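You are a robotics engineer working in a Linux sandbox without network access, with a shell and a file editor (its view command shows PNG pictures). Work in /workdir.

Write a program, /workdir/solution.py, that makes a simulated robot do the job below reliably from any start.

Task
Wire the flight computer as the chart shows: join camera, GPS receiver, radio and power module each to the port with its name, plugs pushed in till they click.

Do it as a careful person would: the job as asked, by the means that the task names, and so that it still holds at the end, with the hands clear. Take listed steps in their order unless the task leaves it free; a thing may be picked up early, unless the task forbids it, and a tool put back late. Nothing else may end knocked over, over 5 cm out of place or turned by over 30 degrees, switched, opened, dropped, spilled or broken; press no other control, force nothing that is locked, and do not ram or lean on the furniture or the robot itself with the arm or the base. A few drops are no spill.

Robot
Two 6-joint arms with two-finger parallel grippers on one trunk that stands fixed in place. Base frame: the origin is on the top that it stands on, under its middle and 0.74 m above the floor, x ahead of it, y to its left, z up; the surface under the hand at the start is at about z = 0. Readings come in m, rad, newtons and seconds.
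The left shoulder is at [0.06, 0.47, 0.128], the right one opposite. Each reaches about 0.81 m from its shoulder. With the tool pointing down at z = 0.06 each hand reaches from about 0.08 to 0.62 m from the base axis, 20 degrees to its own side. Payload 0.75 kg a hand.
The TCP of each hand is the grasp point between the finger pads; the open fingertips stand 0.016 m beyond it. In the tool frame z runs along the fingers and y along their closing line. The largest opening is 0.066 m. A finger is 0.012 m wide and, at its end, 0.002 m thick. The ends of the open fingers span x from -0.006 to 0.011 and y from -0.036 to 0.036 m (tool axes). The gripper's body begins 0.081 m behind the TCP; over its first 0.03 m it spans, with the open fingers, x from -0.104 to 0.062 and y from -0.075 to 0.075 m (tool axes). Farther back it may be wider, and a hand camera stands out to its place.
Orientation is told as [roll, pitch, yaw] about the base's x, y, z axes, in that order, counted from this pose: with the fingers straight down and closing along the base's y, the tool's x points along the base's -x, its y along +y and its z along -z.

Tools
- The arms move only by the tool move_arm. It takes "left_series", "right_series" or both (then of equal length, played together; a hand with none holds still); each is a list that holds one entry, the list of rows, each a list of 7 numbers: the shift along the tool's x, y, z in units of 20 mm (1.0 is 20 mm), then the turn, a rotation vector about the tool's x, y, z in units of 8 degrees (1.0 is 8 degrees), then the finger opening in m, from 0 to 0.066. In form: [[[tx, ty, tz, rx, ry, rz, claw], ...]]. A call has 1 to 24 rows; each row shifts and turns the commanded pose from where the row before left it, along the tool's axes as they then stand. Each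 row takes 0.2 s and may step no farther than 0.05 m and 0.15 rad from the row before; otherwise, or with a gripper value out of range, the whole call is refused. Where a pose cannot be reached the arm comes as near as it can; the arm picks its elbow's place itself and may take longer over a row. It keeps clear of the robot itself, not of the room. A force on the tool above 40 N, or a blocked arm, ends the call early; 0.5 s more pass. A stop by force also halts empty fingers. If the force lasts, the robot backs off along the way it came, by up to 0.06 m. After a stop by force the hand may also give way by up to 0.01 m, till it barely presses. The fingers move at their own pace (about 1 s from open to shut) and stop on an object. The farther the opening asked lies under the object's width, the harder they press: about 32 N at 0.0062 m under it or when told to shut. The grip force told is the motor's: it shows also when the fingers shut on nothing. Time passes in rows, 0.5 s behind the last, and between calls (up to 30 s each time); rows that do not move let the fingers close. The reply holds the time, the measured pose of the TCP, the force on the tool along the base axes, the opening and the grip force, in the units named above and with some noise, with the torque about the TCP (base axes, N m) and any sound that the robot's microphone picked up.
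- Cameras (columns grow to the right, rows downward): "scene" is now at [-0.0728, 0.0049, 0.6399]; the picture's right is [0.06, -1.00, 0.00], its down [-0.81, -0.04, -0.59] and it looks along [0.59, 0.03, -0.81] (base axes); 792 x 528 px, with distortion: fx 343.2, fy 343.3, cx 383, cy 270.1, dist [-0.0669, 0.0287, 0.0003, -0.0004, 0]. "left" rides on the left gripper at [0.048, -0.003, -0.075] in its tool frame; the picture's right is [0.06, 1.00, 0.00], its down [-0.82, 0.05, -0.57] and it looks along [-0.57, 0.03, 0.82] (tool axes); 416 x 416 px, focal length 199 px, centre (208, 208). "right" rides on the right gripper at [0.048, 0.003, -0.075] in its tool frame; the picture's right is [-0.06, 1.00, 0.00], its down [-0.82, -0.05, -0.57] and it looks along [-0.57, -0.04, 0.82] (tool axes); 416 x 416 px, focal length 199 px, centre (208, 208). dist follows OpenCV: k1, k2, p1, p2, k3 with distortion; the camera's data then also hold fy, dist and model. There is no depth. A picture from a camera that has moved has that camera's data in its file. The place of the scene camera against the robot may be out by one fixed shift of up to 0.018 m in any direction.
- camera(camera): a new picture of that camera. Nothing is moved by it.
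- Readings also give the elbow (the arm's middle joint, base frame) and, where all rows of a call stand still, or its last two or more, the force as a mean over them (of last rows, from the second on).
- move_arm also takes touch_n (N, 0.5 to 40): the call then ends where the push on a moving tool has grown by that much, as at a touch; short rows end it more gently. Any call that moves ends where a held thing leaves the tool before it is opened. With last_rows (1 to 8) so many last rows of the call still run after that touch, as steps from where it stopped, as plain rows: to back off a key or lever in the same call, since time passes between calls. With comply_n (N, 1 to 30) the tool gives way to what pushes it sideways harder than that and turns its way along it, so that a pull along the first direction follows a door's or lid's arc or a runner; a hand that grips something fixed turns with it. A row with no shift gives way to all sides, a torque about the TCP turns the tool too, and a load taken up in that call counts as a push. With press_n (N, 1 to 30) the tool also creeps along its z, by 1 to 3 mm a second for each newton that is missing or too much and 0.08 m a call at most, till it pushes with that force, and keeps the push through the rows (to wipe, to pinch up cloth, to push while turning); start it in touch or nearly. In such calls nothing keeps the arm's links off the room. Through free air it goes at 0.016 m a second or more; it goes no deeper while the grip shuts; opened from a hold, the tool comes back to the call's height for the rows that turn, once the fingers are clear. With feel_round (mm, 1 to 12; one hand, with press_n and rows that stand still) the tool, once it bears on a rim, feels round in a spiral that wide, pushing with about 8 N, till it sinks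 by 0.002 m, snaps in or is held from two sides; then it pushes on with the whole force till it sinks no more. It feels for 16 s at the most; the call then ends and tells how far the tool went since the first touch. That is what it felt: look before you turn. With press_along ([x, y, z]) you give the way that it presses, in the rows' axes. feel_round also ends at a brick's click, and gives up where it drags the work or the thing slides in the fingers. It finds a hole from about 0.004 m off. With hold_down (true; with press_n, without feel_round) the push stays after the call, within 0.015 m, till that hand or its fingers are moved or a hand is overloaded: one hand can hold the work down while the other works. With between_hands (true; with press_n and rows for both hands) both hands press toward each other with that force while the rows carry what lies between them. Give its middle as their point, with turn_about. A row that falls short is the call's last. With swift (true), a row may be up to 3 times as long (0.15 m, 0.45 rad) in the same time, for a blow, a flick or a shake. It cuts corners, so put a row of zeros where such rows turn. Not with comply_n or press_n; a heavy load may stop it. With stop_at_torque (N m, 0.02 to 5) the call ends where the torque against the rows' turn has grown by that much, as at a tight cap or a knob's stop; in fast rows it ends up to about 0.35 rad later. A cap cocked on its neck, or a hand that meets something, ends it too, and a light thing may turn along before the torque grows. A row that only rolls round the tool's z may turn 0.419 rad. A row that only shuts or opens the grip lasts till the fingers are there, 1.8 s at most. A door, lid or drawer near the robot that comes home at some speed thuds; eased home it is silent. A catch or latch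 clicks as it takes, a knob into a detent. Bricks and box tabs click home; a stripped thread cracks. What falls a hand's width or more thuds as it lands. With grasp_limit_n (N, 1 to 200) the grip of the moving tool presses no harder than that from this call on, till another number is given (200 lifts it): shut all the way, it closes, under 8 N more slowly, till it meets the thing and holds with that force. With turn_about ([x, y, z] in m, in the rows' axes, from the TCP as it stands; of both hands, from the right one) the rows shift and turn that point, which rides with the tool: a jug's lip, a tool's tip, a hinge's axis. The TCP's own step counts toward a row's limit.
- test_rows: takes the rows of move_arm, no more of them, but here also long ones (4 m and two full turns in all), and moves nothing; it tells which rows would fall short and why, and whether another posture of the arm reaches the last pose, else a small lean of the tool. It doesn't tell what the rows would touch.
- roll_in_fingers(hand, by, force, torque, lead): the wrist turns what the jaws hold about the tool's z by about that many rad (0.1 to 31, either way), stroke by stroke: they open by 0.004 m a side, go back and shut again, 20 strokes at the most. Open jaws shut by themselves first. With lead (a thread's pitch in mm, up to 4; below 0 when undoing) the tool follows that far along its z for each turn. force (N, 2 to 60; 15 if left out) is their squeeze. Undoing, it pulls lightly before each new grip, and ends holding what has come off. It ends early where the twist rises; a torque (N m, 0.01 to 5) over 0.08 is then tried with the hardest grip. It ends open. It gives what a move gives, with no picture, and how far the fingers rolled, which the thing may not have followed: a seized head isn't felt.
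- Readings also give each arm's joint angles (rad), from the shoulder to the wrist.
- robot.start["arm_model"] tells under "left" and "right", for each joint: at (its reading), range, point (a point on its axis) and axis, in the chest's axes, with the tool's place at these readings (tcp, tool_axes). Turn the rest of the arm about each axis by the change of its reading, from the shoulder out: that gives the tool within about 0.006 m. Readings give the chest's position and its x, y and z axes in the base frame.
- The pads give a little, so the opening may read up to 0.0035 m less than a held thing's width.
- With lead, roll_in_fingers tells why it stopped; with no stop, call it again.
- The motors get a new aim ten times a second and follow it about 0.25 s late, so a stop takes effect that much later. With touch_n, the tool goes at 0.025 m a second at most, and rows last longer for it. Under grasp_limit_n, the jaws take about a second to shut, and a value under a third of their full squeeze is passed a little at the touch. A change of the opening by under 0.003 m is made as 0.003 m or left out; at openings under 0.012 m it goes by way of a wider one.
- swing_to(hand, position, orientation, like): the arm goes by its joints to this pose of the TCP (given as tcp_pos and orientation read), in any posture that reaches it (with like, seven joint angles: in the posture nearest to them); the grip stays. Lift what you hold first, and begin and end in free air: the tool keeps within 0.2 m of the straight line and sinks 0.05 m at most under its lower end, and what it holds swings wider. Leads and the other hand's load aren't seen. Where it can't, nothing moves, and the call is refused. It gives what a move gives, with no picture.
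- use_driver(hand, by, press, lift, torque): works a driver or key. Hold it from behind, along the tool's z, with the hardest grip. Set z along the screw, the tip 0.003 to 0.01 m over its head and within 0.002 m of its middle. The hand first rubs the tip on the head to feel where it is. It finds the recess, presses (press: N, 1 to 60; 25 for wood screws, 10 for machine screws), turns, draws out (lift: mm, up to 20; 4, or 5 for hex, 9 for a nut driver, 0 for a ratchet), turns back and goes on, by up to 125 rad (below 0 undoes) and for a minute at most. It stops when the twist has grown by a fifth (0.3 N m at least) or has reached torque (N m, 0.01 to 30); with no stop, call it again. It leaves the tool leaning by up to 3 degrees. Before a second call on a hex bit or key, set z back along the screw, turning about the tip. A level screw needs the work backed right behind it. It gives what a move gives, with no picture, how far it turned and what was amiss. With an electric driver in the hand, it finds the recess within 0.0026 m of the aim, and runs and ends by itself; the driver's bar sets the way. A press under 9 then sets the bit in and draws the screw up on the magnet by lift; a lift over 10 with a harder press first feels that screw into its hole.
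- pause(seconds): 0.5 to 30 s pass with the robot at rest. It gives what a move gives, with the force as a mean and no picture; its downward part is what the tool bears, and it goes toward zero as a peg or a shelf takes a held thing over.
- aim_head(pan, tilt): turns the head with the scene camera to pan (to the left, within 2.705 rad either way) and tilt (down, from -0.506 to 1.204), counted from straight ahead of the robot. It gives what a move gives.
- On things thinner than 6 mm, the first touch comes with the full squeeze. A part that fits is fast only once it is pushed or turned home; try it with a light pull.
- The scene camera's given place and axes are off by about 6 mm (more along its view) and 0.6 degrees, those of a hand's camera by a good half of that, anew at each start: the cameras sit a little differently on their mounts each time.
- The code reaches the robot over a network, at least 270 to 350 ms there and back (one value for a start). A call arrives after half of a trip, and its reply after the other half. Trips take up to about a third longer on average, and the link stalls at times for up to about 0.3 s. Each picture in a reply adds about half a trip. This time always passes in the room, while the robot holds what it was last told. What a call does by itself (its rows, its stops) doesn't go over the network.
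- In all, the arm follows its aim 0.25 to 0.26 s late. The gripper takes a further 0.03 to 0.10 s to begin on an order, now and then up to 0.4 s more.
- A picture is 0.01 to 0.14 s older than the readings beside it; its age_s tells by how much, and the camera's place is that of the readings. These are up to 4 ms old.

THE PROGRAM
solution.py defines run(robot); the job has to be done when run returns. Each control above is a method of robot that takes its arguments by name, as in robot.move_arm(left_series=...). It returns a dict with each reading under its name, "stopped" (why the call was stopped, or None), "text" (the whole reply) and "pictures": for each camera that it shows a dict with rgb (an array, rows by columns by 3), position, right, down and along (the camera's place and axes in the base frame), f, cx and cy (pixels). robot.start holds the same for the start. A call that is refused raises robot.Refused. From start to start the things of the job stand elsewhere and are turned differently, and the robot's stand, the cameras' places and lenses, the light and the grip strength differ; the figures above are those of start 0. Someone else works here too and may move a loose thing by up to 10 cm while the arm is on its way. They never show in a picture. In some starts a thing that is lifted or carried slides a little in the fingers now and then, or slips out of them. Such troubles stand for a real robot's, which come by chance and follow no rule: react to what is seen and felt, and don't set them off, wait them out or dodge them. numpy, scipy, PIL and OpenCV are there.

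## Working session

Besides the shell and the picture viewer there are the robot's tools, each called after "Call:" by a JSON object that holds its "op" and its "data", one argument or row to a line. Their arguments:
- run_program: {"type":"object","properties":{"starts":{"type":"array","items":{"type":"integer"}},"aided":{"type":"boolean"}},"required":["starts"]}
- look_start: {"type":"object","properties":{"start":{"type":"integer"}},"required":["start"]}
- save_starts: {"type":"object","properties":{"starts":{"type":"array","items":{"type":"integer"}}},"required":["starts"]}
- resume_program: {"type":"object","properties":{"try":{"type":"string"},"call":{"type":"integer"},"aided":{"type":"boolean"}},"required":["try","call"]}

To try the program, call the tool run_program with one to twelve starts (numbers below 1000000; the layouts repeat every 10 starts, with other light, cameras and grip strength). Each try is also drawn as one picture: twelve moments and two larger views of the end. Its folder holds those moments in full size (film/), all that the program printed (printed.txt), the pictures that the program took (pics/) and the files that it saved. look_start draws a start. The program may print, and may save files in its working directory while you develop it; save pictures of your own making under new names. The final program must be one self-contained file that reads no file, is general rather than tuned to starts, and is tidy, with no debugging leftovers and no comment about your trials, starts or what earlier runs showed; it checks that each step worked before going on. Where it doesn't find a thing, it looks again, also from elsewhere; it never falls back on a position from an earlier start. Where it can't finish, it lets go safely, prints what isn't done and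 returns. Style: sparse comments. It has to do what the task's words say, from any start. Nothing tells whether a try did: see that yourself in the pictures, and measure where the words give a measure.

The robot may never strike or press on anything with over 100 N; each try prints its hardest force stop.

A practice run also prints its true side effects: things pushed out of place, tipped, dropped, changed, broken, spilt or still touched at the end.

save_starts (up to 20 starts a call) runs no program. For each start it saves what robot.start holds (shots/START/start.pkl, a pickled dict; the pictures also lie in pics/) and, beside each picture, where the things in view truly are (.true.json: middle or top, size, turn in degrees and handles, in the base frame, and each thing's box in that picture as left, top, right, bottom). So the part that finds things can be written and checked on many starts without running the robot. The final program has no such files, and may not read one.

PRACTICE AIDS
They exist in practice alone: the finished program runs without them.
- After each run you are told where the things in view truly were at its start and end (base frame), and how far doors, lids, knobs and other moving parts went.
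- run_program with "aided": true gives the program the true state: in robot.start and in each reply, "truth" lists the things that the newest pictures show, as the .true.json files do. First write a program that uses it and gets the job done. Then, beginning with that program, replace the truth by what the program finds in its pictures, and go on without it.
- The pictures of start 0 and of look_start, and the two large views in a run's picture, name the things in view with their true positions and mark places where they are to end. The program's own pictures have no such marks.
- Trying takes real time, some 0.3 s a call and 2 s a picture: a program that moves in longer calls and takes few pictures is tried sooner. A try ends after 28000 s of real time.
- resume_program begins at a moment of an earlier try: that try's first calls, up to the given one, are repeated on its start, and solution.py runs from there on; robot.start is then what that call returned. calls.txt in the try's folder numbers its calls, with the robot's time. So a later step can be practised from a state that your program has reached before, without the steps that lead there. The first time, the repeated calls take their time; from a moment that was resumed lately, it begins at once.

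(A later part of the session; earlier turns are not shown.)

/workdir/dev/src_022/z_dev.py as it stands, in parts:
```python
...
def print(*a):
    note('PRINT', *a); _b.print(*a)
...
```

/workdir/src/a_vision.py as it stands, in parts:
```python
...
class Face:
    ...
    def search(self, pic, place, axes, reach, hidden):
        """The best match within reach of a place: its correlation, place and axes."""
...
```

Call:
{"op": "run_program", "data": {
  "starts": [20,21,22,23,24,25,26,27,28,29]
}}

```text
start 20: the program ran to its end; ended at 694 s after 519 calls; force stops 0; side effects: none; picture: runs/023_start20/film.png
truly, at the start (base frame, m): black lead middle [0.191, 0.035, 0.003]; black plug middle [0.315, 0.079, 0.006], turned -101.0 degrees; black plug middle [0.291, -0.049, 0.006], turned -101.0 degrees; white lead middle [0.156, 0.192, 0.003]; white plug middle [0.286, 0.189, 0.006], turned -121.0 degrees; white plug middle [0.218, 0.078, 0.006], turned -121.0 degrees; white lead middle [0.148, -0.039, 0.004]; white plug middle [0.267, 0.017, 0.006], turned -95.0 degrees; white plug middle [0.255, -0.113, 0.006], turned -95.0 degrees; red lead middle [0.132, -0.22, 0.003]; red plug middle [0.249, -0.161, 0.006], turned -93.0 degrees; red plug middle [0.243, -0.291, 0.006], turned -93.0 degrees; parts bin middle [0.47, -0.46, 0.03], turned -90.0 degrees; wiring chart middle [0.587, -0.077, 0.133], turned -88.0 degrees; parts bin middle [0.47, -0.61, 0.03], turned -90.0 degrees; parts bin middle [0.47, 0.36, 0.03], turned -90.0 degrees
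truly, at the end (base frame, m): black lead middle [0.247, 0.101, 0.018]; black plug middle [0.343, 0.23, 0.031], turned -90.0 degrees; black plug middle [0.343, -0.028, 0.03], turned -90.0 degrees; white lead middle [0.231, 0.07, 0.014]; white plug middle [0.343, 0.12, 0.03], turned -90.0 degrees; white plug middle [0.343, 0.016, 0.029], turned -90.0 degrees; white lead middle [0.23, -0.167, 0.013]; white plug middle [0.343, -0.116, 0.029], turned -90.0 degrees; white plug middle [0.343, -0.22, 0.03], turned -90.0 degrees; red lead middle [0.247, -0.2, 0.014]; red plug middle [0.343, -0.072, 0.029], turned -90.0 degrees; red plug middle [0.343, -0.33, 0.029], turned -91.0 degrees; parts bin middle [0.47, -0.46, 0.03], turned -90.0 degrees; parts bin middle [0.47, 0.36, 0.03], turned -90.0 degrees; parts bin middle [0.47, 0.51, 0.03], turned -90.0 degrees; parts bin middle [0.47, -0.61, 0.03], turned -90.0 degrees

start 21: the program ran to its end; ended at 740 s after 534 calls; force stops 0; side effects: none; picture: runs/023_start21/film.png
truly, at the start (base frame, m): black lead middle [0.127, 0.145, 0.003]; black plug middle [0.234, 0.22, 0.006], turned -85.0 degrees; black plug middle [0.245, 0.09, 0.006], turned -82.0 degrees; white lead middle [0.041, 0.134, 0.004]; white plug middle [0.097, 0.251, 0.006], turned -53.0 degrees; white plug middle [0.168, 0.15, 0.006], turned -55.0 degrees; white lead middle [0.127, -0.032, 0.003]; white plug middle [0.24, 0.034, 0.006], turned -90.0 degrees; white plug middle [0.241, -0.096, 0.006], turned -90.0 degrees; red lead middle [0.05, -0.172, 0.003]; red plug middle [0.129, -0.067, 0.006], turned -67.0 degrees; red plug middle [0.179, -0.187, 0.006], turned -67.0 degrees; wiring chart middle [0.546, 0.014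, 0.133], turned -89.0 degrees; parts bin middle [0.42, -0.36, 0.03], turned -90.0 degrees; parts bin middle [0.42, 0.46, 0.03], turned -90.0 degrees
truly, at the end (base frame, m): black lead middle [0.198, 0.202, 0.014]; black plug middle [0.294, 0.33, 0.03], turned -90.0 degrees; black plug middle [0.293, 0.072, 0.03], turned -90.0 degrees; white lead middle [0.18, 0.167, 0.015]; white plug middle [0.292, 0.221, 0.03], turned -91.0 degrees; white plug middle [0.293, 0.116, 0.03], turned -90.0 degrees; white lead middle [0.181, -0.067, 0.014]; white plug middle [0.293, -0.016, 0.03], turned -90.0 degrees; white plug middle [0.293, -0.12, 0.03], turned -90.0 degrees; red lead middle [0.196, -0.1, 0.019]; red plug middle [0.293, 0.028, 0.029], turned -91.0 degrees; red plug middle [0.293, -0.23, 0.03], turned -91.0 degrees; parts bin middle [0.42, 0.46, 0.03], turned -90.0 degrees; parts bin middle [0.42, -0.36, 0.03], turned -90.0 degrees; parts bin middle [0.42, -0.51, 0.03], turned -90.0 degrees; parts bin middle [0.42, 0.61, 0.03], turned -90.0 degrees

start 22: the program ran to its end; ended at 844 s after 665 calls; force stops 0; side effects: none; picture: runs/023_start22/film.png
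truly, at the start (base frame, m): black lead middle [0.177, 0.145, 0.003]; black plug middle [0.303, 0.181, 0.006], turned -104.0 degrees; black plug middle [0.271, 0.055, 0.006], turned -104.0 degrees; white lead middle [0.149, 0.281, 0.003]; white plug middle [0.237, 0.378, 0.006], turned -72.0 degrees; white plug middle [0.277, 0.254, 0.006], turned -72.0 degrees; white lead middle [0.176, -0.146, 0.003]; white plug middle [0.233, -0.028, 0.006], turned -57.0 degrees; white plug middle [0.306, -0.136, 0.006], turned -56.0 degrees; red lead middle [0.116, -0.148, 0.005]; red plug middle [0.222, -0.074, 0.006], turned -84.0 degrees; red plug middle [0.236, -0.201, 0.006], turned -86.0 degrees; wiring chart middle [0.594, -0.054, 0.133], turned -94.0 degrees; parts bin middle [0.47, -0.36, 0.03], turned -90.0 degrees; parts bin middle [0.47, 0.46, 0.03], turned -90.0 degrees
truly, at the end (base frame, m): black lead middle [0.247, 0.203, 0.018]; black plug middle [0.343, 0.33, 0.03], turned -90.0 degrees; black plug middle [0.343, 0.073, 0.03], turned -92.0 degrees; white lead middle [0.23, 0.17, 0.014]; white plug middle [0.343, 0.22, 0.029], turned -90.0 degrees; white plug middle [0.343, 0.116, 0.03], turned -90.0 degrees; white lead middle [0.231, -0.07, 0.013]; white plug middle [0.343, -0.016, 0.03], turned -90.0 degrees; white plug middle [0.343, -0.12, 0.029], turned -90.0 degrees; red lead middle [0.246, -0.101, 0.018]; red plug middle [0.344, 0.028, 0.03], turned -89.0 degrees; red plug middle [0.343, -0.23, 0.029], turned -90.0 degrees; parts bin middle [0.47, 0.46, 0.03], turned -90.0 degrees; parts bin middle [0.47, -0.36, 0.03], turned -90.0 degrees; parts bin middle [0.47, -0.51, 0.03], turned -90.0 degrees; parts bin middle [0.47, 0.61, 0.03], turned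 -90.0 degrees
the white plug did not click into the RADIO port of the computer
the white plug did not click into the RADIO port of the computer

start 23: the program ran to its end; ended at 792 s after 606 calls; force stops 0; side effects: none; picture: runs/023_start23/film.png
truly, at the start (base frame, m): black lead middle [0.171, 0.188, 0.003]; black plug middle [0.286, 0.252, 0.006], turned -90.0 degrees; black plug middle [0.283, 0.123, 0.006], turned -91.0 degrees; white lead middle [0.137, 0.222, 0.004]; white plug middle [0.214, 0.327, 0.006], turned -65.0 degrees; white plug middle [0.267, 0.209, 0.006], turned -68.0 degrees; white lead middle [0.207, 0.032, 0.003]; white plug middle [0.336, 0.052, 0.006], turned -111.0 degrees; white plug middle [0.29, -0.069, 0.006], turned -111.0 degrees; red lead middle [0.19, -0.205, 0.003]; red plug middle [0.293, -0.123, 0.006], turned -81.0 degrees; red plug middle [0.312, -0.252, 0.006], turned -81.0 degrees; wiring chart middle [0.652, 0.121, 0.133], turned -93.0 degrees; parts bin middle [0.52, -0.31, 0.03], turned -90.0 degrees; parts bin middle [0.52, 0.51, 0.03], turned -90.0 degrees
truly, at the end (base frame, m): black lead middle [0.297, 0.253, 0.015]; black plug middle [0.393, 0.38, 0.031], turned -90.0 degrees; black plug middle [0.393, 0.123, 0.03], turned -92.0 degrees; white lead middle [0.28, 0.217, 0.016]; white plug middle [0.393, 0.27, 0.031], turned -91.0 degrees; white plug middle [0.393, 0.166, 0.03], turned -89.0 degrees; white lead middle [0.281, -0.017, 0.012]; white plug middle [0.393, 0.034, 0.029], turned -90.0 degrees; white plug middle [0.393, -0.07, 0.029], turned -90.0 degrees; red lead middle [0.297, -0.052, 0.017]; red plug middle [0.393, 0.078, 0.029], turned -91.0 degrees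; red plug middle [0.394, -0.18, 0.03], turned -90.0 degrees; parts bin middle [0.52, -0.46, 0.03], turned -90.0 degrees; parts bin middle [0.52, 0.51, 0.03], turned -90.0 degrees; parts bin middle [0.52, -0.31, 0.03], turned -90.0 degrees; parts bin middle [0.52, 0.66, 0.03], turned -90.0 degrees

start 24: the program ran to its end; ended at 726 s after 532 calls; force stops 0; side effects: none; picture: runs/023_start24/film.png
truly, at the start (base frame, m): black lead middle [0.131, 0.017, 0.004]; black plug middle [0.203, 0.127, 0.006], turned -65.0 degrees; black plug middle [0.263, 0.006, 0.006], turned -63.0 degrees; white lead middle [0.084, 0.128, 0.003]; white plug middle [0.203, 0.18, 0.006], turned -95.0 degrees; white plug middle [0.192, 0.05, 0.006], turned -95.0 degrees; white lead middle [0.072, -0.151, 0.004]; white plug middle [0.188, -0.112, 0.006], turned -102.0 degrees; white plug middle [0.181, -0.218, 0.006], turned -97.0 degrees; red lead middle [0.136, -0.225, 0.003]; red plug middle [0.253, -0.166, 0.006], turned -93.0 degrees; red plug middle [0.246, -0.296, 0.006], turned -93.0 degrees; wiring chart middle [0.538, -0.115, 0.133], turned -91.0 degrees; parts bin middle [0.42, -0.46, 0.03], turned -90.0 degrees; parts bin middle [0.42, 0.36, 0.03], turned -90.0 degrees; parts bin middle [0.42, -0.61, 0.03], turned -90.0 degrees
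truly, at the end (base frame, m): black lead middle [0.197, 0.101, 0.016]; black plug middle [0.293, 0.23, 0.031], turned -90.0 degrees; black plug middle [0.293, -0.027, 0.03], turned -91.0 degrees; white lead middle [0.181, 0.066, 0.015]; white plug middle [0.293, 0.12, 0.03], turned -90.0 degrees; white plug middle [0.293, 0.016, 0.03], turned -90.0 degrees; white lead middle [0.181, -0.167, 0.012]; white plug middle [0.293, -0.116, 0.029], turned -90.0 degrees; white plug middle [0.293, -0.22, 0.029], turned -90.0 degrees; red lead middle [0.197, -0.201, 0.014]; red plug middle [0.293, -0.072, 0.029], turned -90.0 degrees; red plug middle [0.294, -0.33, 0.03], turned -90.0 degrees; parts bin middle [0.42, -0.46, 0.03], turned -90.0 degrees; parts bin middle [0.42, 0.36, 0.03], turned -90.0 degrees; parts bin middle [0.42, 0.51, 0.03], turned -90.0 degrees; parts bin middle [0.42, -0.61, 0.03], turned -90.0 degrees

start 25: the program ran to its end; ended at 809 s after 614 calls; force stops 0; side effects: none; picture: runs/023_start25/film.png
truly, at the start (base frame, m): black lead middle [0.238, 0.011, 0.003]; black plug middle [0.356, 0.066, 0.006], turned -95.0 degrees; black plug middle [0.345, -0.064, 0.006], turned -95.0 degrees; white lead middle [0.113, 0.088, 0.003]; white plug middle [0.22, 0.162, 0.006], turned -85.0 degrees; white plug middle [0.231, 0.033, 0.006], turned -86.0 degrees; white lead middle [0.194, -0.171, 0.003]; white plug middle [0.309, -0.11, 0.006], turned -92.0 degrees; white plug middle [0.305, -0.241, 0.006], turned -92.0 degrees; red lead middle [0.231, -0.305, 0.004]; red plug middle [0.304, -0.193, 0.006], turned -63.0 degrees; red plug middle [0.364, -0.326, 0.006], turned -70.0 degrees; parts bin middle [0.52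, -0.51, 0.03], turned -90.0 degrees; wiring chart middle [0.64, -0.075, 0.133], turned -90.0 degrees; parts bin middle [0.52, -0.66, 0.03], turned -90.0 degrees; parts bin middle [0.52, 0.31, 0.03], turned -90.0 degrees
truly, at the end (base frame, m): black lead middle [0.297, 0.05, 0.015]; black plug middle [0.393, 0.179, 0.03], turned -88.0 degrees; black plug middle [0.393, -0.078, 0.031], turned -91.0 degrees; white lead middle [0.28, 0.017, 0.015]; white plug middle [0.393, 0.07, 0.031], turned -90.0 degrees; white plug middle [0.392, -0.034, 0.029], turned -91.0 degrees; white lead middle [0.28, -0.214, 0.013]; white plug middle [0.393, -0.166, 0.03], turned -90.0 degrees; white plug middle [0.392, -0.27, 0.03], turned -90.0 degrees; red lead middle [0.296, -0.251, 0.018]; red plug middle [0.393, -0.122, 0.029], turned -89.0 degrees; red plug middle [0.394, -0.38, 0.03], turned -90.0 degrees; parts bin middle [0.52, 0.46, 0.03], turned -90.0 degrees; parts bin middle [0.52, -0.51, 0.03], turned -90.0 degrees; parts bin middle [0.52, 0.31, 0.03], turned -90.0 degrees; parts bin middle [0.52, -0.66, 0.03], turned -90.0 degrees
the red plug did not click into the POWER port of the power module

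start 26: the program ran to its end; ended at 742 s after 558 calls; force stops 0; side effects: none; picture: runs/023_start26/film.png
truly, at the start (base frame, m): black lead middle [0.188, 0.235, 0.003]; black plug middle [0.314, 0.27, 0.006], turned -104.0 degrees; black plug middle [0.282, 0.144, 0.006], turned -104.0 degrees; white lead middle [0.095, 0.246, 0.003]; white plug middle [0.223, 0.272, 0.006], turned -108.0 degrees; white plug middle [0.181, 0.149, 0.006], turned -109.0 degrees; white lead middle [0.141, -0.011, 0.003]; white plug middle [0.27, 0.012, 0.006], turned -110.0 degrees; white plug middle [0.226, -0.11, 0.006], turned -110.0 degrees; red lead middle [0.162, -0.167, 0.003]; red plug middle [0.293, -0.159, 0.006], turned -116.0 degrees; red plug middle [0.235, -0.276, 0.006], turned -117.0 degrees; wiring chart middle [0.609, 0.06, 0.133], turned -88.0 degrees; parts bin middle [0.47, 0.46, 0.03], turned -90.0 degrees; parts bin middle [0.47, -0.36, 0.03], turned -90.0 degrees
truly, at the end (base frame, m): black lead middle [0.247, 0.2, 0.016]; black plug middle [0.343, 0.329, 0.03], turned -88.0 degrees; black plug middle [0.343, 0.072, 0.031], turned -90.0 degrees; white lead middle [0.23, 0.167, 0.014]; white plug middle [0.343, 0.22, 0.03], turned -90.0 degrees; white plug middle [0.343, 0.116, 0.03], turned -90.0 degrees; white lead middle [0.231, -0.067, 0.013]; white plug middle [0.343, -0.016, 0.029], turned -90.0 degrees; white plug middle [0.343, -0.12, 0.03], turned -90.0 degrees; red lead middle [0.247, -0.099, 0.018]; red plug middle [0.344, 0.028, 0.029], turned -91.0 degrees; red plug middle [0.343, -0.23, 0.03], turned -90.0 degrees; parts bin middle [0.47, -0.36, 0.03], turned -90.0 degrees; parts bin middle [0.47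, 0.46, 0.03], turned -90.0 degrees; parts bin middle [0.47, -0.51, 0.03], turned -90.0 degrees; parts bin middle [0.47, 0.61, 0.03], turned -90.0 degrees
the black plug has slid too far in the fingers

start 27: the program ran to its end; ended at 822 s after 626 calls; force stops 0; side effects: none; picture: runs/023_start27/film.png
truly, at the start (base frame, m): black lead middle [0.145, 0.026, 0.004]; black plug middle [0.222, 0.128, 0.006], turned -71.0 degrees; black plug middle [0.282, -0.001, 0.006], turned -76.0 degrees; white lead middle [0.121, 0.154, 0.003]; white plug middle [0.245, 0.193, 0.006], turned -103.0 degrees; white plug middle [0.217, 0.062, 0.006], turned -101.0 degrees; white lead middle [0.191, -0.22, 0.003]; white plug middle [0.295, -0.141, 0.006], turned -83.0 degrees; white plug middle [0.311, -0.27, 0.006], turned -82.0 degrees; red lead middle [0.14, -0.289, 0.004]; red plug middle [0.231, -0.196, 0.006], turned -72.0 degrees; red plug middle [0.266, -0.313, 0.006], turned -73.0 degrees; wiring chart middle [0.596, 0.02, 0.133], turned -87.0 degrees; parts bin middle [0.47, 0.36, 0.03], turned -90.0 degrees; parts bin middle [0.47, -0.46, 0.03], turned -90.0 degrees
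truly, at the end (base frame, m): black lead middle [0.246, 0.101, 0.02]; black plug middle [0.343, 0.229, 0.031], turned -88.0 degrees; black plug middle [0.343, -0.028, 0.03], turned -91.0 degrees; white lead middle [0.231, 0.064, 0.014]; white plug middle [0.343, 0.12, 0.03], turned -91.0 degrees; white plug middle [0.343, 0.016, 0.029], turned -90.0 degrees; white lead middle [0.231, -0.169, 0.013]; white plug middle [0.343, -0.116, 0.03], turned -90.0 degrees; white plug middle [0.343, -0.22, 0.03], turned -90.0 degrees; red lead middle [0.247, -0.2, 0.018]; red plug middle [0.344, -0.072, 0.029], turned -90.0 degrees; red plug middle [0.344, -0.33, 0.03], turned -90.0 degrees; parts bin middle [0.47, -0.46, 0.03], turned -90.0 degrees; parts bin middle [0.47, 0.36, 0.03], turned -90.0 degrees; parts bin middle [0.47, 0.51, 0.03], turned -90.0 degrees; parts bin middle [0.47, -0.61, 0.03], turned -90.0 degrees

start 28: the program ran to its end; ended at 687 s after 526 calls; force stops 0; side effects: none; picture: runs/023_start28/film.png
truly, at the start (base frame, m): black lead middle [0.224, 0.124, 0.003]; black plug middle [0.342, 0.179, 0.006], turned -95.0 degrees; black plug middle [0.331, 0.05, 0.006], turned -95.0 degrees; white lead middle [0.217, 0.176, 0.003]; white plug middle [0.338, 0.225, 0.006], turned -98.0 degrees; white plug middle [0.321, 0.096, 0.006], turned -98.0 degrees; white lead middle [0.225, -0.067, 0.003]; white plug middle [0.355, -0.062, 0.006], turned -118.0 degrees; white plug middle [0.294, -0.177, 0.006], turned -118.0 degrees; red lead middle [0.224, -0.249, 0.003]; red plug middle [0.354, -0.263, 0.006], turned -126.0 degrees; red plug middle [0.279, -0.368, 0.006], turned -126.0 degrees; wiring chart middle [0.639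, -0.002, 0.133], turned -86.0 degrees; parts bin middle [0.52, -0.41, 0.03], turned -90.0 degrees; parts bin middle [0.52, 0.41, 0.03], turned -90.0 degrees
truly, at the end (base frame, m): black lead middle [0.297, 0.15, 0.016]; black plug middle [0.393, 0.28, 0.03], turned -89.0 degrees; black plug middle [0.393, 0.022, 0.03], turned -91.0 degrees; white lead middle [0.281, 0.125, 0.013]; white plug middle [0.394, 0.17, 0.03], turned -90.0 degrees; white plug middle [0.393, 0.066, 0.029], turned -90.0 degrees; white lead middle [0.281, -0.123, 0.014]; white plug middle [0.393, -0.066, 0.03], turned -90.0 degrees; white plug middle [0.393, -0.17, 0.03], turned -90.0 degrees; red lead middle [0.296, -0.151, 0.018]; red plug middle [0.394, -0.022, 0.03], turned -89.0 degrees; red plug middle [0.393, -0.28, 0.03], turned -89.0 degrees; parts bin middle [0.52, -0.41, 0.03], turned -90.0 degrees; parts bin middle [0.52, 0.41, 0.03], turned -90.0 degrees; parts bin middle [0.52, 0.56, 0.03], turned -90.0 degrees; parts bin middle [0.52, -0.56, 0.03], turned -90.0 degrees

start 29: the program ran to its end; ended at 732 s after 536 calls; force stops 0; side effects: none; picture: runs/023_start29/film.png
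truly, at the start (base frame, m): black lead middle [0.183, 0.161, 0.003]; black plug middle [0.295, 0.228, 0.006], turned -89.0 degrees; black plug middle [0.297, 0.098, 0.006], turned -89.0 degrees; white lead middle [0.088, 0.245, 0.003]; white plug middle [0.215, 0.276, 0.006], turned -106.0 degrees; white plug middle [0.178, 0.151, 0.006], turned -105.0 degrees; white lead middle [0.169, -0.08, 0.003]; white plug middle [0.281, -0.012, 0.006], turned -89.0 degrees; white plug middle [0.284, -0.142, 0.006], turned -89.0 degrees; red lead middle [0.139, -0.256, 0.003]; red plug middle [0.247, -0.181, 0.006], turned -85.0 degrees; red plug middle [0.258, -0.311, 0.006], turned -85.0 degrees; wiring chart middle [0.587, 0.048, 0.133], turned -94.0 degrees; parts bin middle [0.47, -0.36, 0.03], turned -90.0 degrees; parts bin middle [0.47, 0.46, 0.03], turned -90.0 degrees
truly, at the end (base frame, m): black lead middle [0.246, 0.203, 0.017]; black plug middle [0.343, 0.33, 0.031], turned -89.0 degrees; black plug middle [0.343, 0.073, 0.03], turned -93.0 degrees; white lead middle [0.231, 0.166, 0.014]; white plug middle [0.343, 0.22, 0.03], turned -91.0 degrees; white plug middle [0.343, 0.116, 0.029], turned -90.0 degrees; white lead middle [0.231, -0.067, 0.013]; white plug middle [0.343, -0.016, 0.03], turned -90.0 degrees; white plug middle [0.343, -0.12, 0.03], turned -90.0 degrees; red lead middle [0.247, -0.1, 0.018]; red plug middle [0.343, 0.028, 0.029], turned -90.0 degrees; red plug middle [0.344, -0.23, 0.03], turned -90.0 degrees; parts bin middle [0.47, -0.36, 0.03], turned -90.0 degrees; parts bin middle [0.47, 0.46, 0.03], turned -90.0 degrees; parts bin middle [0.47, -0.51, 0.03], turned -90.0 degrees; parts bin middle [0.47, 0.61, 0.03], turned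 -90.0 degrees
```

```bash
cd /workdir && python3 dev/sum.py 023 | cut -c1-230
```

```text
== 023_start20
18 whi(254,-113,-6)>radi.RAD r c0.50 tr3.9 P11 SNAP@75 P14
82 whi(270,12,30)>comp.RAD r c0.33 tr3.1 P14 SNAP@136 P17
143 whi(286,193,-24)>GPS.GPS l c0.35 tr0.4 P11 SNAP@197 P14
204 red(238,-290,-6)>powe.POW r c0.31 tr2.7 P11 SNAP@261 P14
268 whi(219,78,-18)>comp.GPS l c0.44 tr0.8 P11 SNAP@323 P14
330 bla(292,-47,-12)>comp.CAM r c0.22 tr-0.4 P14 SNAP@391 P17
398 red(248,-158,6)>comp.POW r c0.25 tr3.3 P11 SNAP@452 P14
459 bla(318,80,-12)>came.CAM l c0.31 tr-0.1 P11 SNAP@512 P14
519 END 692 cpu 27.3
== 023_start21
18 red(128,-59,24)>comp.POW r t-0.25 RELAY c1.09 LAY[195.0 -55.0 7.0]
54 whi(242,43,0)>comp.RAD r c0.42 tr3.8 P11 SNAP@106 P14
113 bla(249,102,6)>comp.CAM l c0.40 tr-0.1 P11 SNAP@164 P14
171 whi(178,163,48)>comp.GPS l c0.32 tr1.1 P11 SNAP@222 P14
229 bla(236,232,6)>came.CAM l c0.17 tr0.1 P5 P11 SNAP@292 P14
299 whi(98,268,48)>GPS.GPS l c0.18 tr1.0 P11 SNAP@354 P14
361 whi(242,-92,6)>radi.RAD r c0.27 tr4.3 P11 SNAP@414 P14
421 red(180,-180,0)>powe.POW r c0.28 tr2.8 P11 SNAP@473 P14
480 red(204,-46,18)>comp.POW l c0.24 tr2.1 P8 SNAP@527 P11
534 END 738 cpu 51.4
== 023_start22
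18 whi(270,258,18)>comp.GPS l c0.59 tr1.2 P11 SNAP@79 P14
86 whi(232,376,48)>GPS.GPS l c0.29 tr0.6 P11 SNAP@139 P14
146 bla(266,58,-12)>comp.CAM l c0.33 tr-0.2 P11 SNAP@203 P14
210 bla(297,186,-24)>came.CAM l c0.28 tr0.4 P14 SNAP@267 P17
274 whi(226,-26,30)>comp.RAD r c0.36 tr2.9 P17 STOP@336( the arm was blocked; the co) P20 !336 the white plug did not click into the RADIO port of the comp LAY[210.0 50.0 7.0]
356 whi(214,58,18)>comp.RAD l c0.33 tr1.9 P17 STOP@412( the arm was blocked; the co) P20 !412 the white plug did not click into the RADIO port of the comp LAY[300.0 -40.0 7.0]
430 red(228,-198,0)>powe.POW r c0.31 tr2.5 P14 SNAP@481 P17
488 whi(304,-131,0)>radi.RAD r c0.27 tr3.2 P11 SNAP@535 P14
542 whi(297,-46,-18)>comp.RAD r c0.41 tr3.1 P11 SNAP@596 P14
603 red(240,-58,42)>comp.POW r c0.27 tr2.9 P11 SNAP@658 P14
665 END 842 cpu 32.9
== 023_start23
18 bla(285,122,0)>comp.CAM l c0.50 tr0.0 P8 SNAP@67 P11
74 whi(338,52,-18)>comp.RAD l c0.42 tr2.9 P11 SNAP@130 P14
137 whi(292,-71,-18)>radi.RAD r c0.38 tr3.1 P11 SNAP@193 P14
200 whi(273,210,30)>comp.GPS l c0.41 tr1.3 P11 SNAP@259 P14
266 bla(291,254,18)>came.CAM l c0.20 tr0.4 P17 SNAP@330 P20
337 whi(218,328,48)>GPS.GPS l c0.22 tr0.9 P11 SNAP@394 P14
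401 red(310,-251,6)>powe.POW r c0.38 tr2.0 P11 SNAP@459 P14
466 red(294,-120,0)>comp.POW r RELAY c0.57 LAY[180.0 -85.0 7.0]
507 red(184,-86,48)>comp.POW r RELAY c0.63 LAY[285.0 -25.0 7.0]
545 red(288,-24,6)>comp.POW l c0.16 tr2.1 P11 SNAP@599 P14
606 END 790 cpu 33.3
== 023_start24
18 whi(189,-222,-6)>radi.RAD r c0.95 tr4.7 P14 SNAP@72 P17
79 red(250,-299,-6)>powe.POW r c0.91 tr1.9 P11 SNAP@125 P14
132 whi(204,-108,18)>comp.RAD r c0.93 tr3.2 P20 SNAP@191 P23
198 red(258,-168,0)>comp.POW r c0.93 tr3.2 P17 SNAP@253 P20
260 bla(268,4,24)>comp.CAM r c0.96 tr-0.7 P11 SNAP@306 P14
313 whi(195,48,-6)>comp.GPS l c0.84 tr1.7 P11 SNAP@365 P14
372 whi(207,176,12)>GPS.GPS l RELAY c0.73 LAY[225.0 80.0 7.0]
408 bla(210,126,36)>came.CAM l c0.11 tr-0.1 P17 SNAP@461 P20
468 whi(273,84,-30)>GPS.GPS l c0.24 tr1.2 P11 SNAP@525 P14
532 END 724 cpu 31.8
== 023_start25
18 whi(303,-112,-6)>comp.RAD r c1.21 tr3.2 P14 SNAP@69 P17
76 whi(226,31,6)>comp.GPS r c0.77 tr2.6 P11 SNAP@129 P14
136 bla(350,64,0)>came.CAM l c0.39 tr-1.0 P5 P14 SNAP@209 P17
216 red(357,-324,18)>powe.POW r c0.43 tr5.6 P29 !279 the red plug did not click into the POWER port of the power  LAY[345.0 -385.0 7.0]
299 bla(340,-62,-30)>comp.CAM r c0.46 tr-0.8 P8 SNAP@359 P11
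366 whi(220,160,60)>GPS.GPS l c0.27 tr1.1 P8 SNAP@422 P11
429 red(324,-388,0)>powe.POW r c0.47 tr1.9 P11 SNAP@481 P14
488 red(297,-192,24)>comp.POW r c0.31 tr2.2 P11 SNAP@546 P14
553 whi(302,-242,0)>radi.RAD r c0.16 tr4.0 P11 SNAP@607 P14
614 END 807 cpu 36
== 023_start26
18 whi(278,1,-18)>comp.RAD r c1.17 tr3.5 P17 SNAP@76 STOP@76( the arm was blocked; the co) P20
82 whi(232,-122,-18)>radi.RAD r c1.28 tr4.6 P11 SNAP@138 P14
145 red(242,-287,-30)>powe.POW r c0.95 tr2.8 P11 SNAP@195 P14
202 red(302,-170,-30)>comp.POW r c0.92 tr3.0 P11 SNAP@253 P14
260 whi(228,260,-18)>GPS.GPS l c1.01 tr0.7 P11 SNAP@316 P14
323 bla(318,260,-12)>came.CAM l c0.71 tr0.1 P11 SNAP@379 P14
386 bla(288,134,-12)>comp.CAM l c0.43 !407 the black plug has slid too far in the fingers LAY[300.0 275.0 7.0]
428 whi(192,126,-42)>comp.GPS l c0.17 tr0.8 P11 SNAP@489 P14
496 bla(294,260,30)>comp.CAM l c0.30 tr-1.6 P11 SNAP@551 P14
558 END 740 cpu 29.2
== 023_start27
18 whi(306,-276,6)>radi.RAD r c1.02 tr3.9 P8 SNAP@72 P11
79 whi(291,-148,0)>comp.RAD r c1.03 tr3.4 P11 SNAP@128 P14
135 red(256,-317,18)>powe.POW r c1.02 tr2.8 P5 P5 tr3.0 P11 SNAP@231 P14
238 bla(280,-8,12)>comp.CAM r c0.98 tr0.2 P11 SNAP@291 P14
298 whi(216,56,-12)>comp.GPS l c0.87 tr1.5 P11 SNAP@354 P14
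361 bla(222,122,42)>came.CAM l RELAY c0.77 LAY[285.0 230.0 7.0]
397 red(240,-190,6)>comp.POW r c0.36 tr2.6 P11 SNAP@457 P14
464 whi(250,187,30)>GPS.GPS l RELAY c0.77 LAY[300.0 155.0 7.0]
503 bla(285,234,48)>came.CAM l c0.14 tr-0.2 P11 SNAP@556 P14
563 whi(315,152,6)>GPS.GPS l c0.17 tr0.8 P11 SNAP@619 P14
626 END 820 cpu 30.8
== 023_start28
18 whi(290,-188,-24)>radi.RAD r c0.83 tr3.6 P14 SNAP@68 P17
75 bla(336,174,0)>came.CAM l c0.81 tr0.0 P14 SNAP@137 P17
144 whi(332,220,-6)>GPS.GPS l c0.76 tr0.7 P11 SNAP@201 P14
208 bla(327,44,-24)>comp.CAM l c0.80 tr-0.2 P11 SNAP@264 P14
271 whi(351,-72,-18)>comp.RAD r c0.81 tr3.4 P11 SNAP@327 P14
334 red(350,-272,-36)>comp.POW r c0.77 tr1.5 P8 SNAP@388 P11
395 red(268,-311,-60)>powe.POW r c0.08 tr3.1 P5 P11 SNAP@454 P14
461 whi(366,78,6)>comp.GPS l c0.32 tr1.5 P8 SNAP@519 P11
526 END 685 cpu 30.6
== 023_start29
18 bla(303,98,6)>comp.CAM l c1.63 tr-0.4 P14 SNAP@72 P17
79 whi(182,151,-12)>comp.GPS l c1.10 tr1.1 P11 SNAP@133 P14
140 whi(226,280,30)>GPS.GPS l RELAY c0.90 LAY[300.0 275.0 7.0]
177 bla(300,230,6)>came.CAM l c0.28 tr-0.8 P11 SNAP@229 P14
236 whi(302,271,6)>GPS.GPS l c0.24 tr0.8 P11 SNAP@284 P14
291 whi(285,-12,0)>comp.RAD r c0.33 tr2.8 P11 SNAP@345 P14
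352 whi(288,-144,0)>radi.RAD r c0.32 tr4.2 P11 SNAP@407 P14
414 red(256,-311,6)>powe.POW r c0.37 tr2.8 P11 SNAP@471 P14
478 red(248,-179,-6)>comp.POW r c0.22 tr3.4 P11 SNAP@529 P14
536 END 730 cpu 39.5
```

View /workdir/runs/023_start22/film.png

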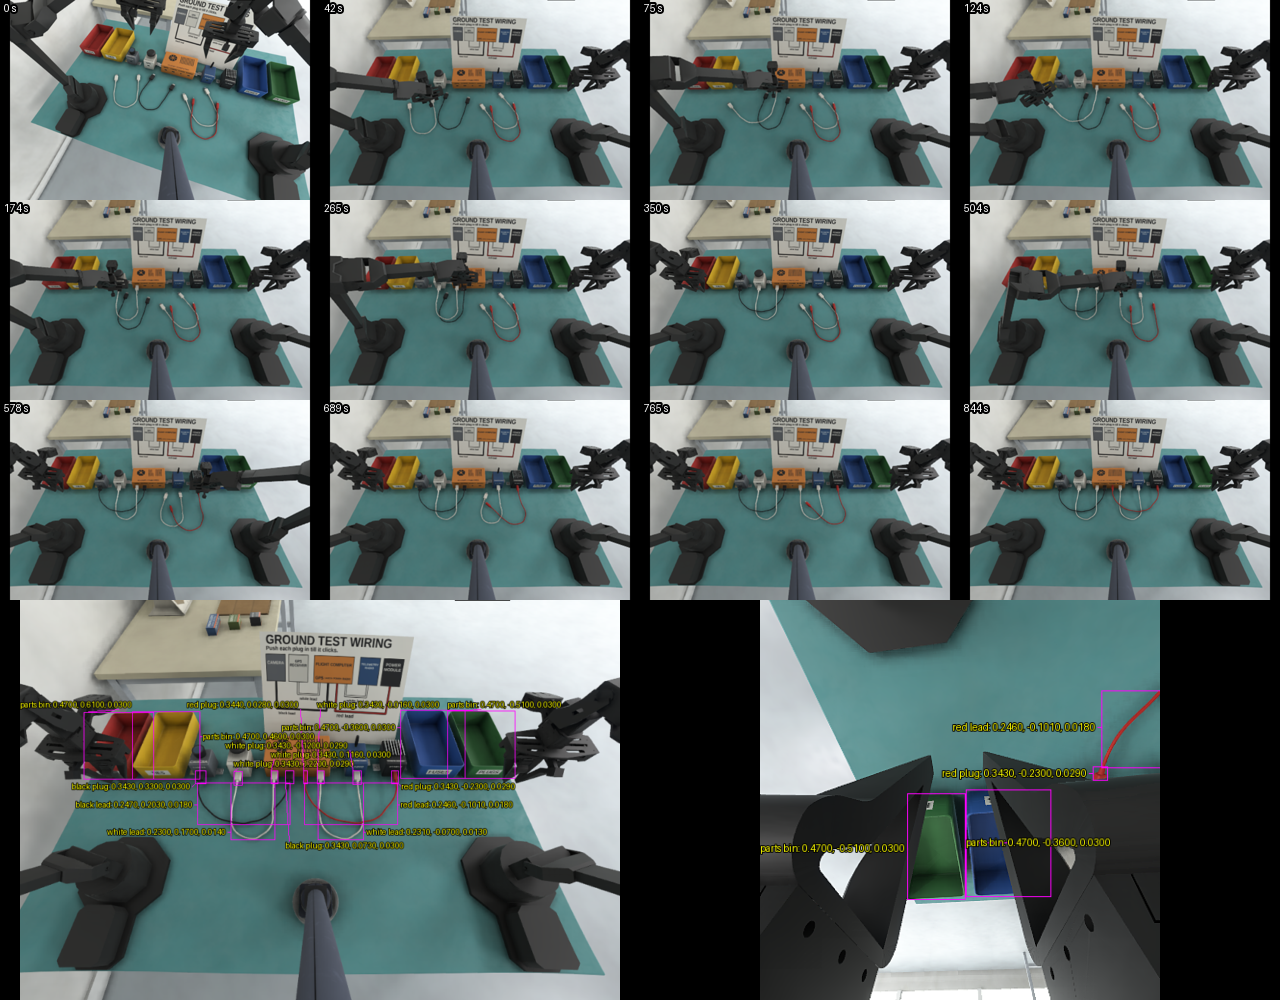

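```bash
cd /workdir && awk '$1>=300 && $1<=340' runs/023_start22/trace.txt | cut -c1-170; echo; awk '$1>=385 && $1<=414' runs/023_start22/trace.txt | grep -v feel| cut -c1-170; echo; awk '$1>=570 && $1<=598' runs/023_start22/trace.txt | grep -v feel| cut -c1-170
```

```text
301 held 0.975 7 [0.4 0.1 -0.8] [-0.1 2.9 0.3]
301 sight 0.921 [1.4 0.3 1.3] [-0.1 -0.3 0.0] 1 0.921
301 at [-47.3 2.6 8.5]
301 front -9.29 23
306 held 1 1 [-0.1 0.0 -0.0] [-0.1 0.2 0.2]
306 sight 0.9 [-0.2 -0.9 0.5] [0.2 0.2 -0.1] 1 0.9
306 at [-11.8 0.9 -6.7]
312 feel -0.534 0
313 feel 0.655 0.765
314 feel 2.32 1.61
315 feel 2.19 -0.121
316 feel 2.33 -1.49
317 feel 2.28 0.0497
318 held 1 1 [0.1 -0.0 -0.0] [-0.1 -0.2 0.1]
318 sight 0.877 [-0.8 -0.1 0.2] [-0.1 0.4 0.0] 1 0.877
318 at [-2.8 0.5 -6.8]
318 trim [-1.8 -0.1 2.9] [-1.9 1.3 1.4] w16.8
323 held 1 1 [0.0 0.0 -0.0] [-0.1 0.0 0.1]
323 sight 0.897 [0.6 -0.1 -0.7] [0.0 -0.6 -0.0] 1 0.897
323 at [-4.4 -0.4 -0.0]
331 held 1 1 [0.1 -0.0 0.7] [-0.1 -3.1 -0.0]
331 sight 0.896 [0.2 -0.0 0.3] [0.2 0.0 -0.1] 1 0.896
331 at [1.6 -0.2 -0.4]
331 push 5 [1.6 -0.2 -0.4] [-4.2 4.4 4.1] w16.8
332 push 8 [1.9 -0.2 -0.3] [-7.4 1.9 1.4] w16.8
333 push 11 [3.0 -0.0 -0.2] [-10.5 2.0 1.0] w16.8
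334 push 14 [3.8 -0.1 -0.7] [-13.5 4.0 4.3] w16.8
335 push 17 [4.3 0.0 -1.0] [-16.2 3.9 1.9] w16.8
336 TEXT ['stopped in row 5 (right hand): the arm was blocked; the commanded pose is now the measured one']
336 push 20 [4.4 0.0 -0.8] [-0.3 -3.0 -2.3] w16.8
336 PRINT the white plug did not click into the RADIO port of the computer
336 lay [210.0 50.0 7.0]

387 held 0.996 1 [-0.1 -0.0 0.0] [-0.0 0.2 -0.0]
387 sight 0.913 [-0.1 0.0 -0.3] [0.2 0.2 -0.1] 1 0.913
387 at [-11.5 0.7 -6.3]
397 held 1 1 [0.0 -0.0 0.0] [-0.0 -0.2 -0.0]
397 sight 0.899 [-1.4 -1.0 0.6] [-0.2 0.6 -0.1] 1 0.899
397 at [-1.9 -1.4 -6.2]
397 trim [-1.3 -0.0 1.9] [-1.8 -3.7 -0.3] w16.8
402 held 1 1 [0.2 -0.0 -0.1] [-0.0 -0.2 -0.0]
402 sight 0.917 [0.9 -0.2 -0.7] [0.1 -0.9 0.1] 1 0.917
402 at [-3.7 0.4 0.1]
407 held 1 1 [-0.2 -0.0 0.6] [-0.0 -1.4 0.0]
407 sight 0.925 [-0.1 -0.4 0.3] [0.1 -0.0 -0.1] 1 0.925
407 at [1.3 -0.0 0.6]
407 push 5 [1.3 -0.0 0.6] [-6.5 6.1 -0.8] w16.8
408 push 8 [3.0 -0.2 -0.1] [-9.5 6.1 -0.9] w16.8
409 push 11 [3.5 -0.2 -0.6] [-12.1 -0.9 -0.3] w16.8
410 push 14 [4.0 0.0 -0.7] [-14.8 0.9 -3.6] w16.8
411 push 17 [4.9 -0.2 -0.9] [-19.4 1.4 -4.1] w16.8
412 TEXT ['stopped in row 3 (left hand): the arm was blocked; the commanded pose is now the measured one']
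412 push 20 [4.6 0.1 -0.7] [-1.8 3.9 -0.9] w16.8
412 PRINT the white plug did not click into the RADIO port of the computer
412 lay [300.0 -40.0 7.0]

579 held 1 1 [-0.0 0.0 0.0] [-0.1 0.1 -0.1]
579 sight 0.878 [-0.5 -0.2 0.0] [-0.1 0.4 -0.0] 1 0.878
579 at [-3.0 1.0 -6.7]
579 trim [-2.0 -0.1 3.1] [-2.9 -5.1 -2.7] w16.8
587 held 1 1 [0.0 0.0 -0.0] [-0.1 -0.1 -0.1]
587 sight 0.897 [0.7 0.1 -0.5] [0.0 -0.5 -0.0] 1 0.897
587 at [-4.1 -0.6 -0.0]
593 held 1 1 [-0.1 0.0 -0.0] [-0.1 0.2 -0.0]
593 sight 0.896 [-0.1 -0.1 -0.1] [0.0 -0.1 -0.0] 1 0.896
593 at [1.4 -0.2 0.5]
593 push 5 [1.4 -0.2 0.5] [-4.9 -1.2 -4.8] w16.8
594 push 8 [3.2 -0.5 0.6] [-9.7 -4.4 -6.2] w16.8
595 push 11 [4.1 0.3 0.9] [-12.3 -3.7 -4.5] w16.8
596 TEXT ['heard: snap']
596 push 14 [8.6 -0.4 1.4] [-11.8 1.0 -4.8] w16.8
598 held 1 1 [-0.2 0.0 -0.7] [-0.1 2.0 0.1]
598 sight 0.871 [-0.3 -0.5 0.2] [-0.0 0.0 -0.0] 1 0.871
598 at [8.7 -0.1 0.2]
598 home True
```

```bash
cd /workdir && cat > dev/stuck.py <<'E'
import glob,re,sys,numpy as np
R=[]
for d in sorted(sum([glob.glob('/workdir/runs/%s_start*'%r) for r in sys.argv[1].split(',')],[])):
    cur=None
    for l in open(d+'/trace.txt'):
        w=l.replace('[',' ').replace(']',' ').split()
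        if len(w)<2: continue
        if w[1]=='connect': m=re.search(r"connect (\w+) .*\('(\w+).*', '(\w+)'\) (\w+)",l);col,dev,nm,side=m.groups()
        if w[1]=='front': pitch=float(w[3]);front=float(w[2])
        if w[1]=='push':
            if w[2]=='5': cur=dict(d=d[-11:],n=w[0],col=col,port=dev[:4]+nm[:3],side=side[0],p=[],snap=False,pitch=pitch);R.append(cur)
            cur['p'].append([float(x) for x in w[2:9]])
        if 'snap' in l and cur: cur['snap']=True
R=[r for r in R if r['p'][-1][0]>5]
for side in 'lr':
  for col in ('white','black','red'):
    s=[r for r in R if r['side']==side and r['col']==col]
    F=np.array([r['p'][-1][0] for r in s]);print(side,col,len(s),'fail',sum(not r['snap'] for r in s),{int(k):int((F==k).sum()) for k in np.unique(F)})
for r in R:
    if r['p'][-1][0]>=20 or not r['snap']:
        print(r['d'],r['n'],r['col'][0],r['port'],r['side'],r['snap'],' '.join('%.1f/%.1f/%.1f(%.0f,%.0f,%.0f)'%tuple(p[1:]) for p in r['p'][::2]))
E
python3 dev/stuck.py 022,023; awk '$1>=240 && $1<=280' runs/023_start25/trace.txt | cut -c1-120
```

```text
l white 56 fail 15 {8: 1, 11: 17, 14: 33, 17: 4, 20: 1}
l black 35 fail 2 {11: 8, 14: 18, 17: 7, 20: 2}
l red 5 fail 0 {11: 1, 14: 3, 17: 1}
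r white 41 fail 1 {11: 2, 14: 24, 17: 11, 20: 3, 23: 1}
r black 7 fail 0 {11: 1, 14: 4, 17: 1, 20: 1}
r red 36 fail 1 {11: 3, 14: 26, 17: 4, 20: 1, 23: 1, 29: 1}
022_start14 126 w radiRAD r True 1.8/-0.5/-0.2(-3,1,-1) 3.5/0.2/-0.1(-10,-0,3) 4.8/0.6/-0.3(-17,2,1)
022_start14 360 b compCAM r True 2.6/-0.2/0.3(-3,4,-1) 4.6/0.9/0.4(-10,3,0) 6.0/1.2/0.4(-17,3,4)
022_start16 178 w GPSGPS l False 1.0/1.1/-0.0(-4,-3,-1) 0.8/4.1/-0.9(-9,-2,-4)
022_start16 192 w GPSGPS l False 0.8/0.5/-1.2(-3,-1,1) 0.3/1.4/-2.1(-12,-2,-4)
022_start16 220 w GPSGPS l False 1.1/1.7/-1.2(-5,-1,-1) 0.9/1.1/-2.1(-12,-2,-3)
022_start16 231 w GPSGPS l False 1.2/-2.6/1.5(-6,-2,-1) 1.7/-7.0/2.8(-18,5,3)
022_start16 321 w compGPS l False 1.0/0.2/0.9(-6,3,-2) 0.9/-3.8/1.8(-14,4,-2)
022_start16 337 w compGPS l False 1.1/2.5/-0.6(-4,-1,-0)
022_start16 418 w compGPS l False 1.0/0.4/1.0(-7,2,-3) 1.1/-2.4/2.9(-13,2,-4)
022_start16 437 w compGPS l False 1.0/-1.3/1.1(-5,1,-2) 0.9/-6.3/2.9(-12,0,-1)
022_start16 533 b compCAM l False 0.7/1.0/-0.5(-5,2,-0) 0.8/2.0/-1.5(-11,-2,-3)
022_start16 548 b compCAM l False 0.8/-0.1/1.2(-6,2,-2) 1.0/-4.6/3.6(-13,4,-3)
022_start16 641 w GPSGPS l False 1.0/1.0/0.7(-6,0,0) 1.4/-0.4/1.2(-13,-1,-3)
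022_start16 656 w GPSGPS l False 1.1/-1.8/0.3(-5,0,-0) 0.9/-2.4/-0.4(-12,0,-2)
022_start16 938 w compGPS l False 1.3/-0.6/-2.1(-6,-1,0) 1.0/-7.7/-2.3(-13,3,-3)
022_start16 956 w compGPS l False 1.2/-1.1/1.7(-6,1,-2) 1.5/-5.0/4.7(-15,5,-3)
022_start16 991 w compGPS l False 1.1/-2.5/2.8(-4,-0,-2) 1.2/-11.0/6.0(-15,4,-2)
022_start16 1002 w compGPS l False 0.7/-2.8/2.0(-8,3,-3) 1.0/-10.9/4.3(-18,8,2)
022_start18 497 r powePOW r True 1.0/0.2/-0.7(-5,0,1) 3.1/0.2/-0.4(-10,-1,-2) 4.1/0.4/-0.7(-16,0,5) 8.9/0.5/0.6(-20,0,-3)
023_start22 331 w compRAD r False 1.6/-0.2/-0.4(-4,4,4) 3.0/-0.0/-0.2(-10,2,1) 4.3/0.0/-1.0(-16,4,2)
023_start22 407 w compRAD l False 1.3/-0.0/0.6(-6,6,-1) 3.5/-0.2/-0.6(-12,-1,-0) 4.9/-0.2/-0.9(-19,1,-4)
023_start23 325 b cameCAM l True 1.0/0.9/0.2(-2,-1,0) 3.3/0.1/0.6(-6,-3,-6) 7.5/-0.7/0.7(-12,-2,-7)
023_start24 185 w compRAD r True 0.7/0.1/0.1(-8,0,3) 2.3/0.3/0.2(-13,-2,2) 3.3/0.8/0.2(-18,-1,1) 7.3/1.4/0.5(-27,-1,5)
023_start24 248 r compPOW r True 1.9/-0.1/0.1(-4,3,2) 3.8/0.5/0.0(-13,-2,1) 4.6/1.0/0.3(-17,2,4)
023_start24 456 b cameCAM l True 2.2/-0.5/0.0(-5,-0,-2) 4.2/-0.6/0.2(-13,2,-6) 6.0/-1.0/0.2(-18,2,-2)
023_start25 270 r powePOW r False 4.4/1.1/2.2(1,1,-1) 5.0/1.6/1.9(-17,-2,2) 5.3/1.4/1.8(-20,-1,2) 8.3/1.6/3.8(-29,-3,4) 21.7/1.6/7.0(-26,-2,2)
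023_start26 71 w compRAD r True 0.7/-0.3/0.5(-5,0,0) 2.3/0.2/0.4(-10,2,0) 3.9/0.7/0.6(-17,-1,-3)
241 held 0.979 7 [0.5 -0.1 -0.8] [0.1 -0.7 -0.0]
241 sight 0.963 [0.6 -1.5 -0.6] [0.1 -0.1 -0.1] 1 0.963
241 at [-42.8 3.6 9.2]
241 front -9.61 19.4
244 held 0.977 1 [-0.6 -0.1 0.6] [0.0 0.3 -0.0]
244 sight 0.961 [-0.3 -1.9 -0.6] [-0.2 -0.4 0.1] 1 0.961
244 at [-13.6 1.9 -4.8]
248 feel -0.198 0
249 feel 0.336 3.23
250 feel 1.64 4.91
251 feel 0.498 6.74
252 held 0.967 1 [-0.2 -0.1 0.1] [0.0 0.2 -0.1]
252 sight 0.953 [-0.1 -0.5 -0.1] [-0.0 -0.2 0.0] 1 0.953
252 at [-5.7 1.8 -7.2]
252 trim [-4.0 -0.0 5.6] [-4.0 -1.4 0.0] w10.9
261 held 0.985 1 [-0.0 -0.0 0.0] [0.0 -0.0 -0.1]
261 sight 0.96 [-0.5 0.7 -0.1] [0.0 0.7 -0.0] 1 0.96
261 at [-2.4 -0.9 0.3]
270 held 0.96 1 [0.0 -0.0 -0.1] [0.0 0.2 -0.1]
270 sight 0.963 [0.0 -0.6 0.3] [0.1 0.2 0.1] 1 0.963
270 at [4.4 1.1 2.2]
270 push 5 [4.4 1.1 2.2] [1.4 0.9 -0.9] w10.9
271 push 8 [4.7 1.9 3.3] [-10.9 0.1 4.8] w10.9
272 push 11 [5.0 1.6 1.9] [-16.8 -2.2 1.8] w10.9
273 push 14 [5.1 1.6 1.9] [-19.8 -1.8 2.8] w10.9
274 push 17 [5.3 1.4 1.8] [-19.6 -0.9 2.0] w10.9
275 push 20 [5.5 1.3 2.3] [-26.8 -1.9 2.7] w10.9
276 push 23 [8.3 1.6 3.8] [-29.0 -3.3 4.4] w10.9
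277 push 26 [13.1 1.1 4.7] [-30.1 -3.0 4.5] w10.9
278 push 29 [21.7 1.6 7.0] [-26.5 -2.0 1.5] w10.9
279 PRINT the red plug did not click into the POWER port of the power module
279 lay [345.0 -385.0 7.0]
```

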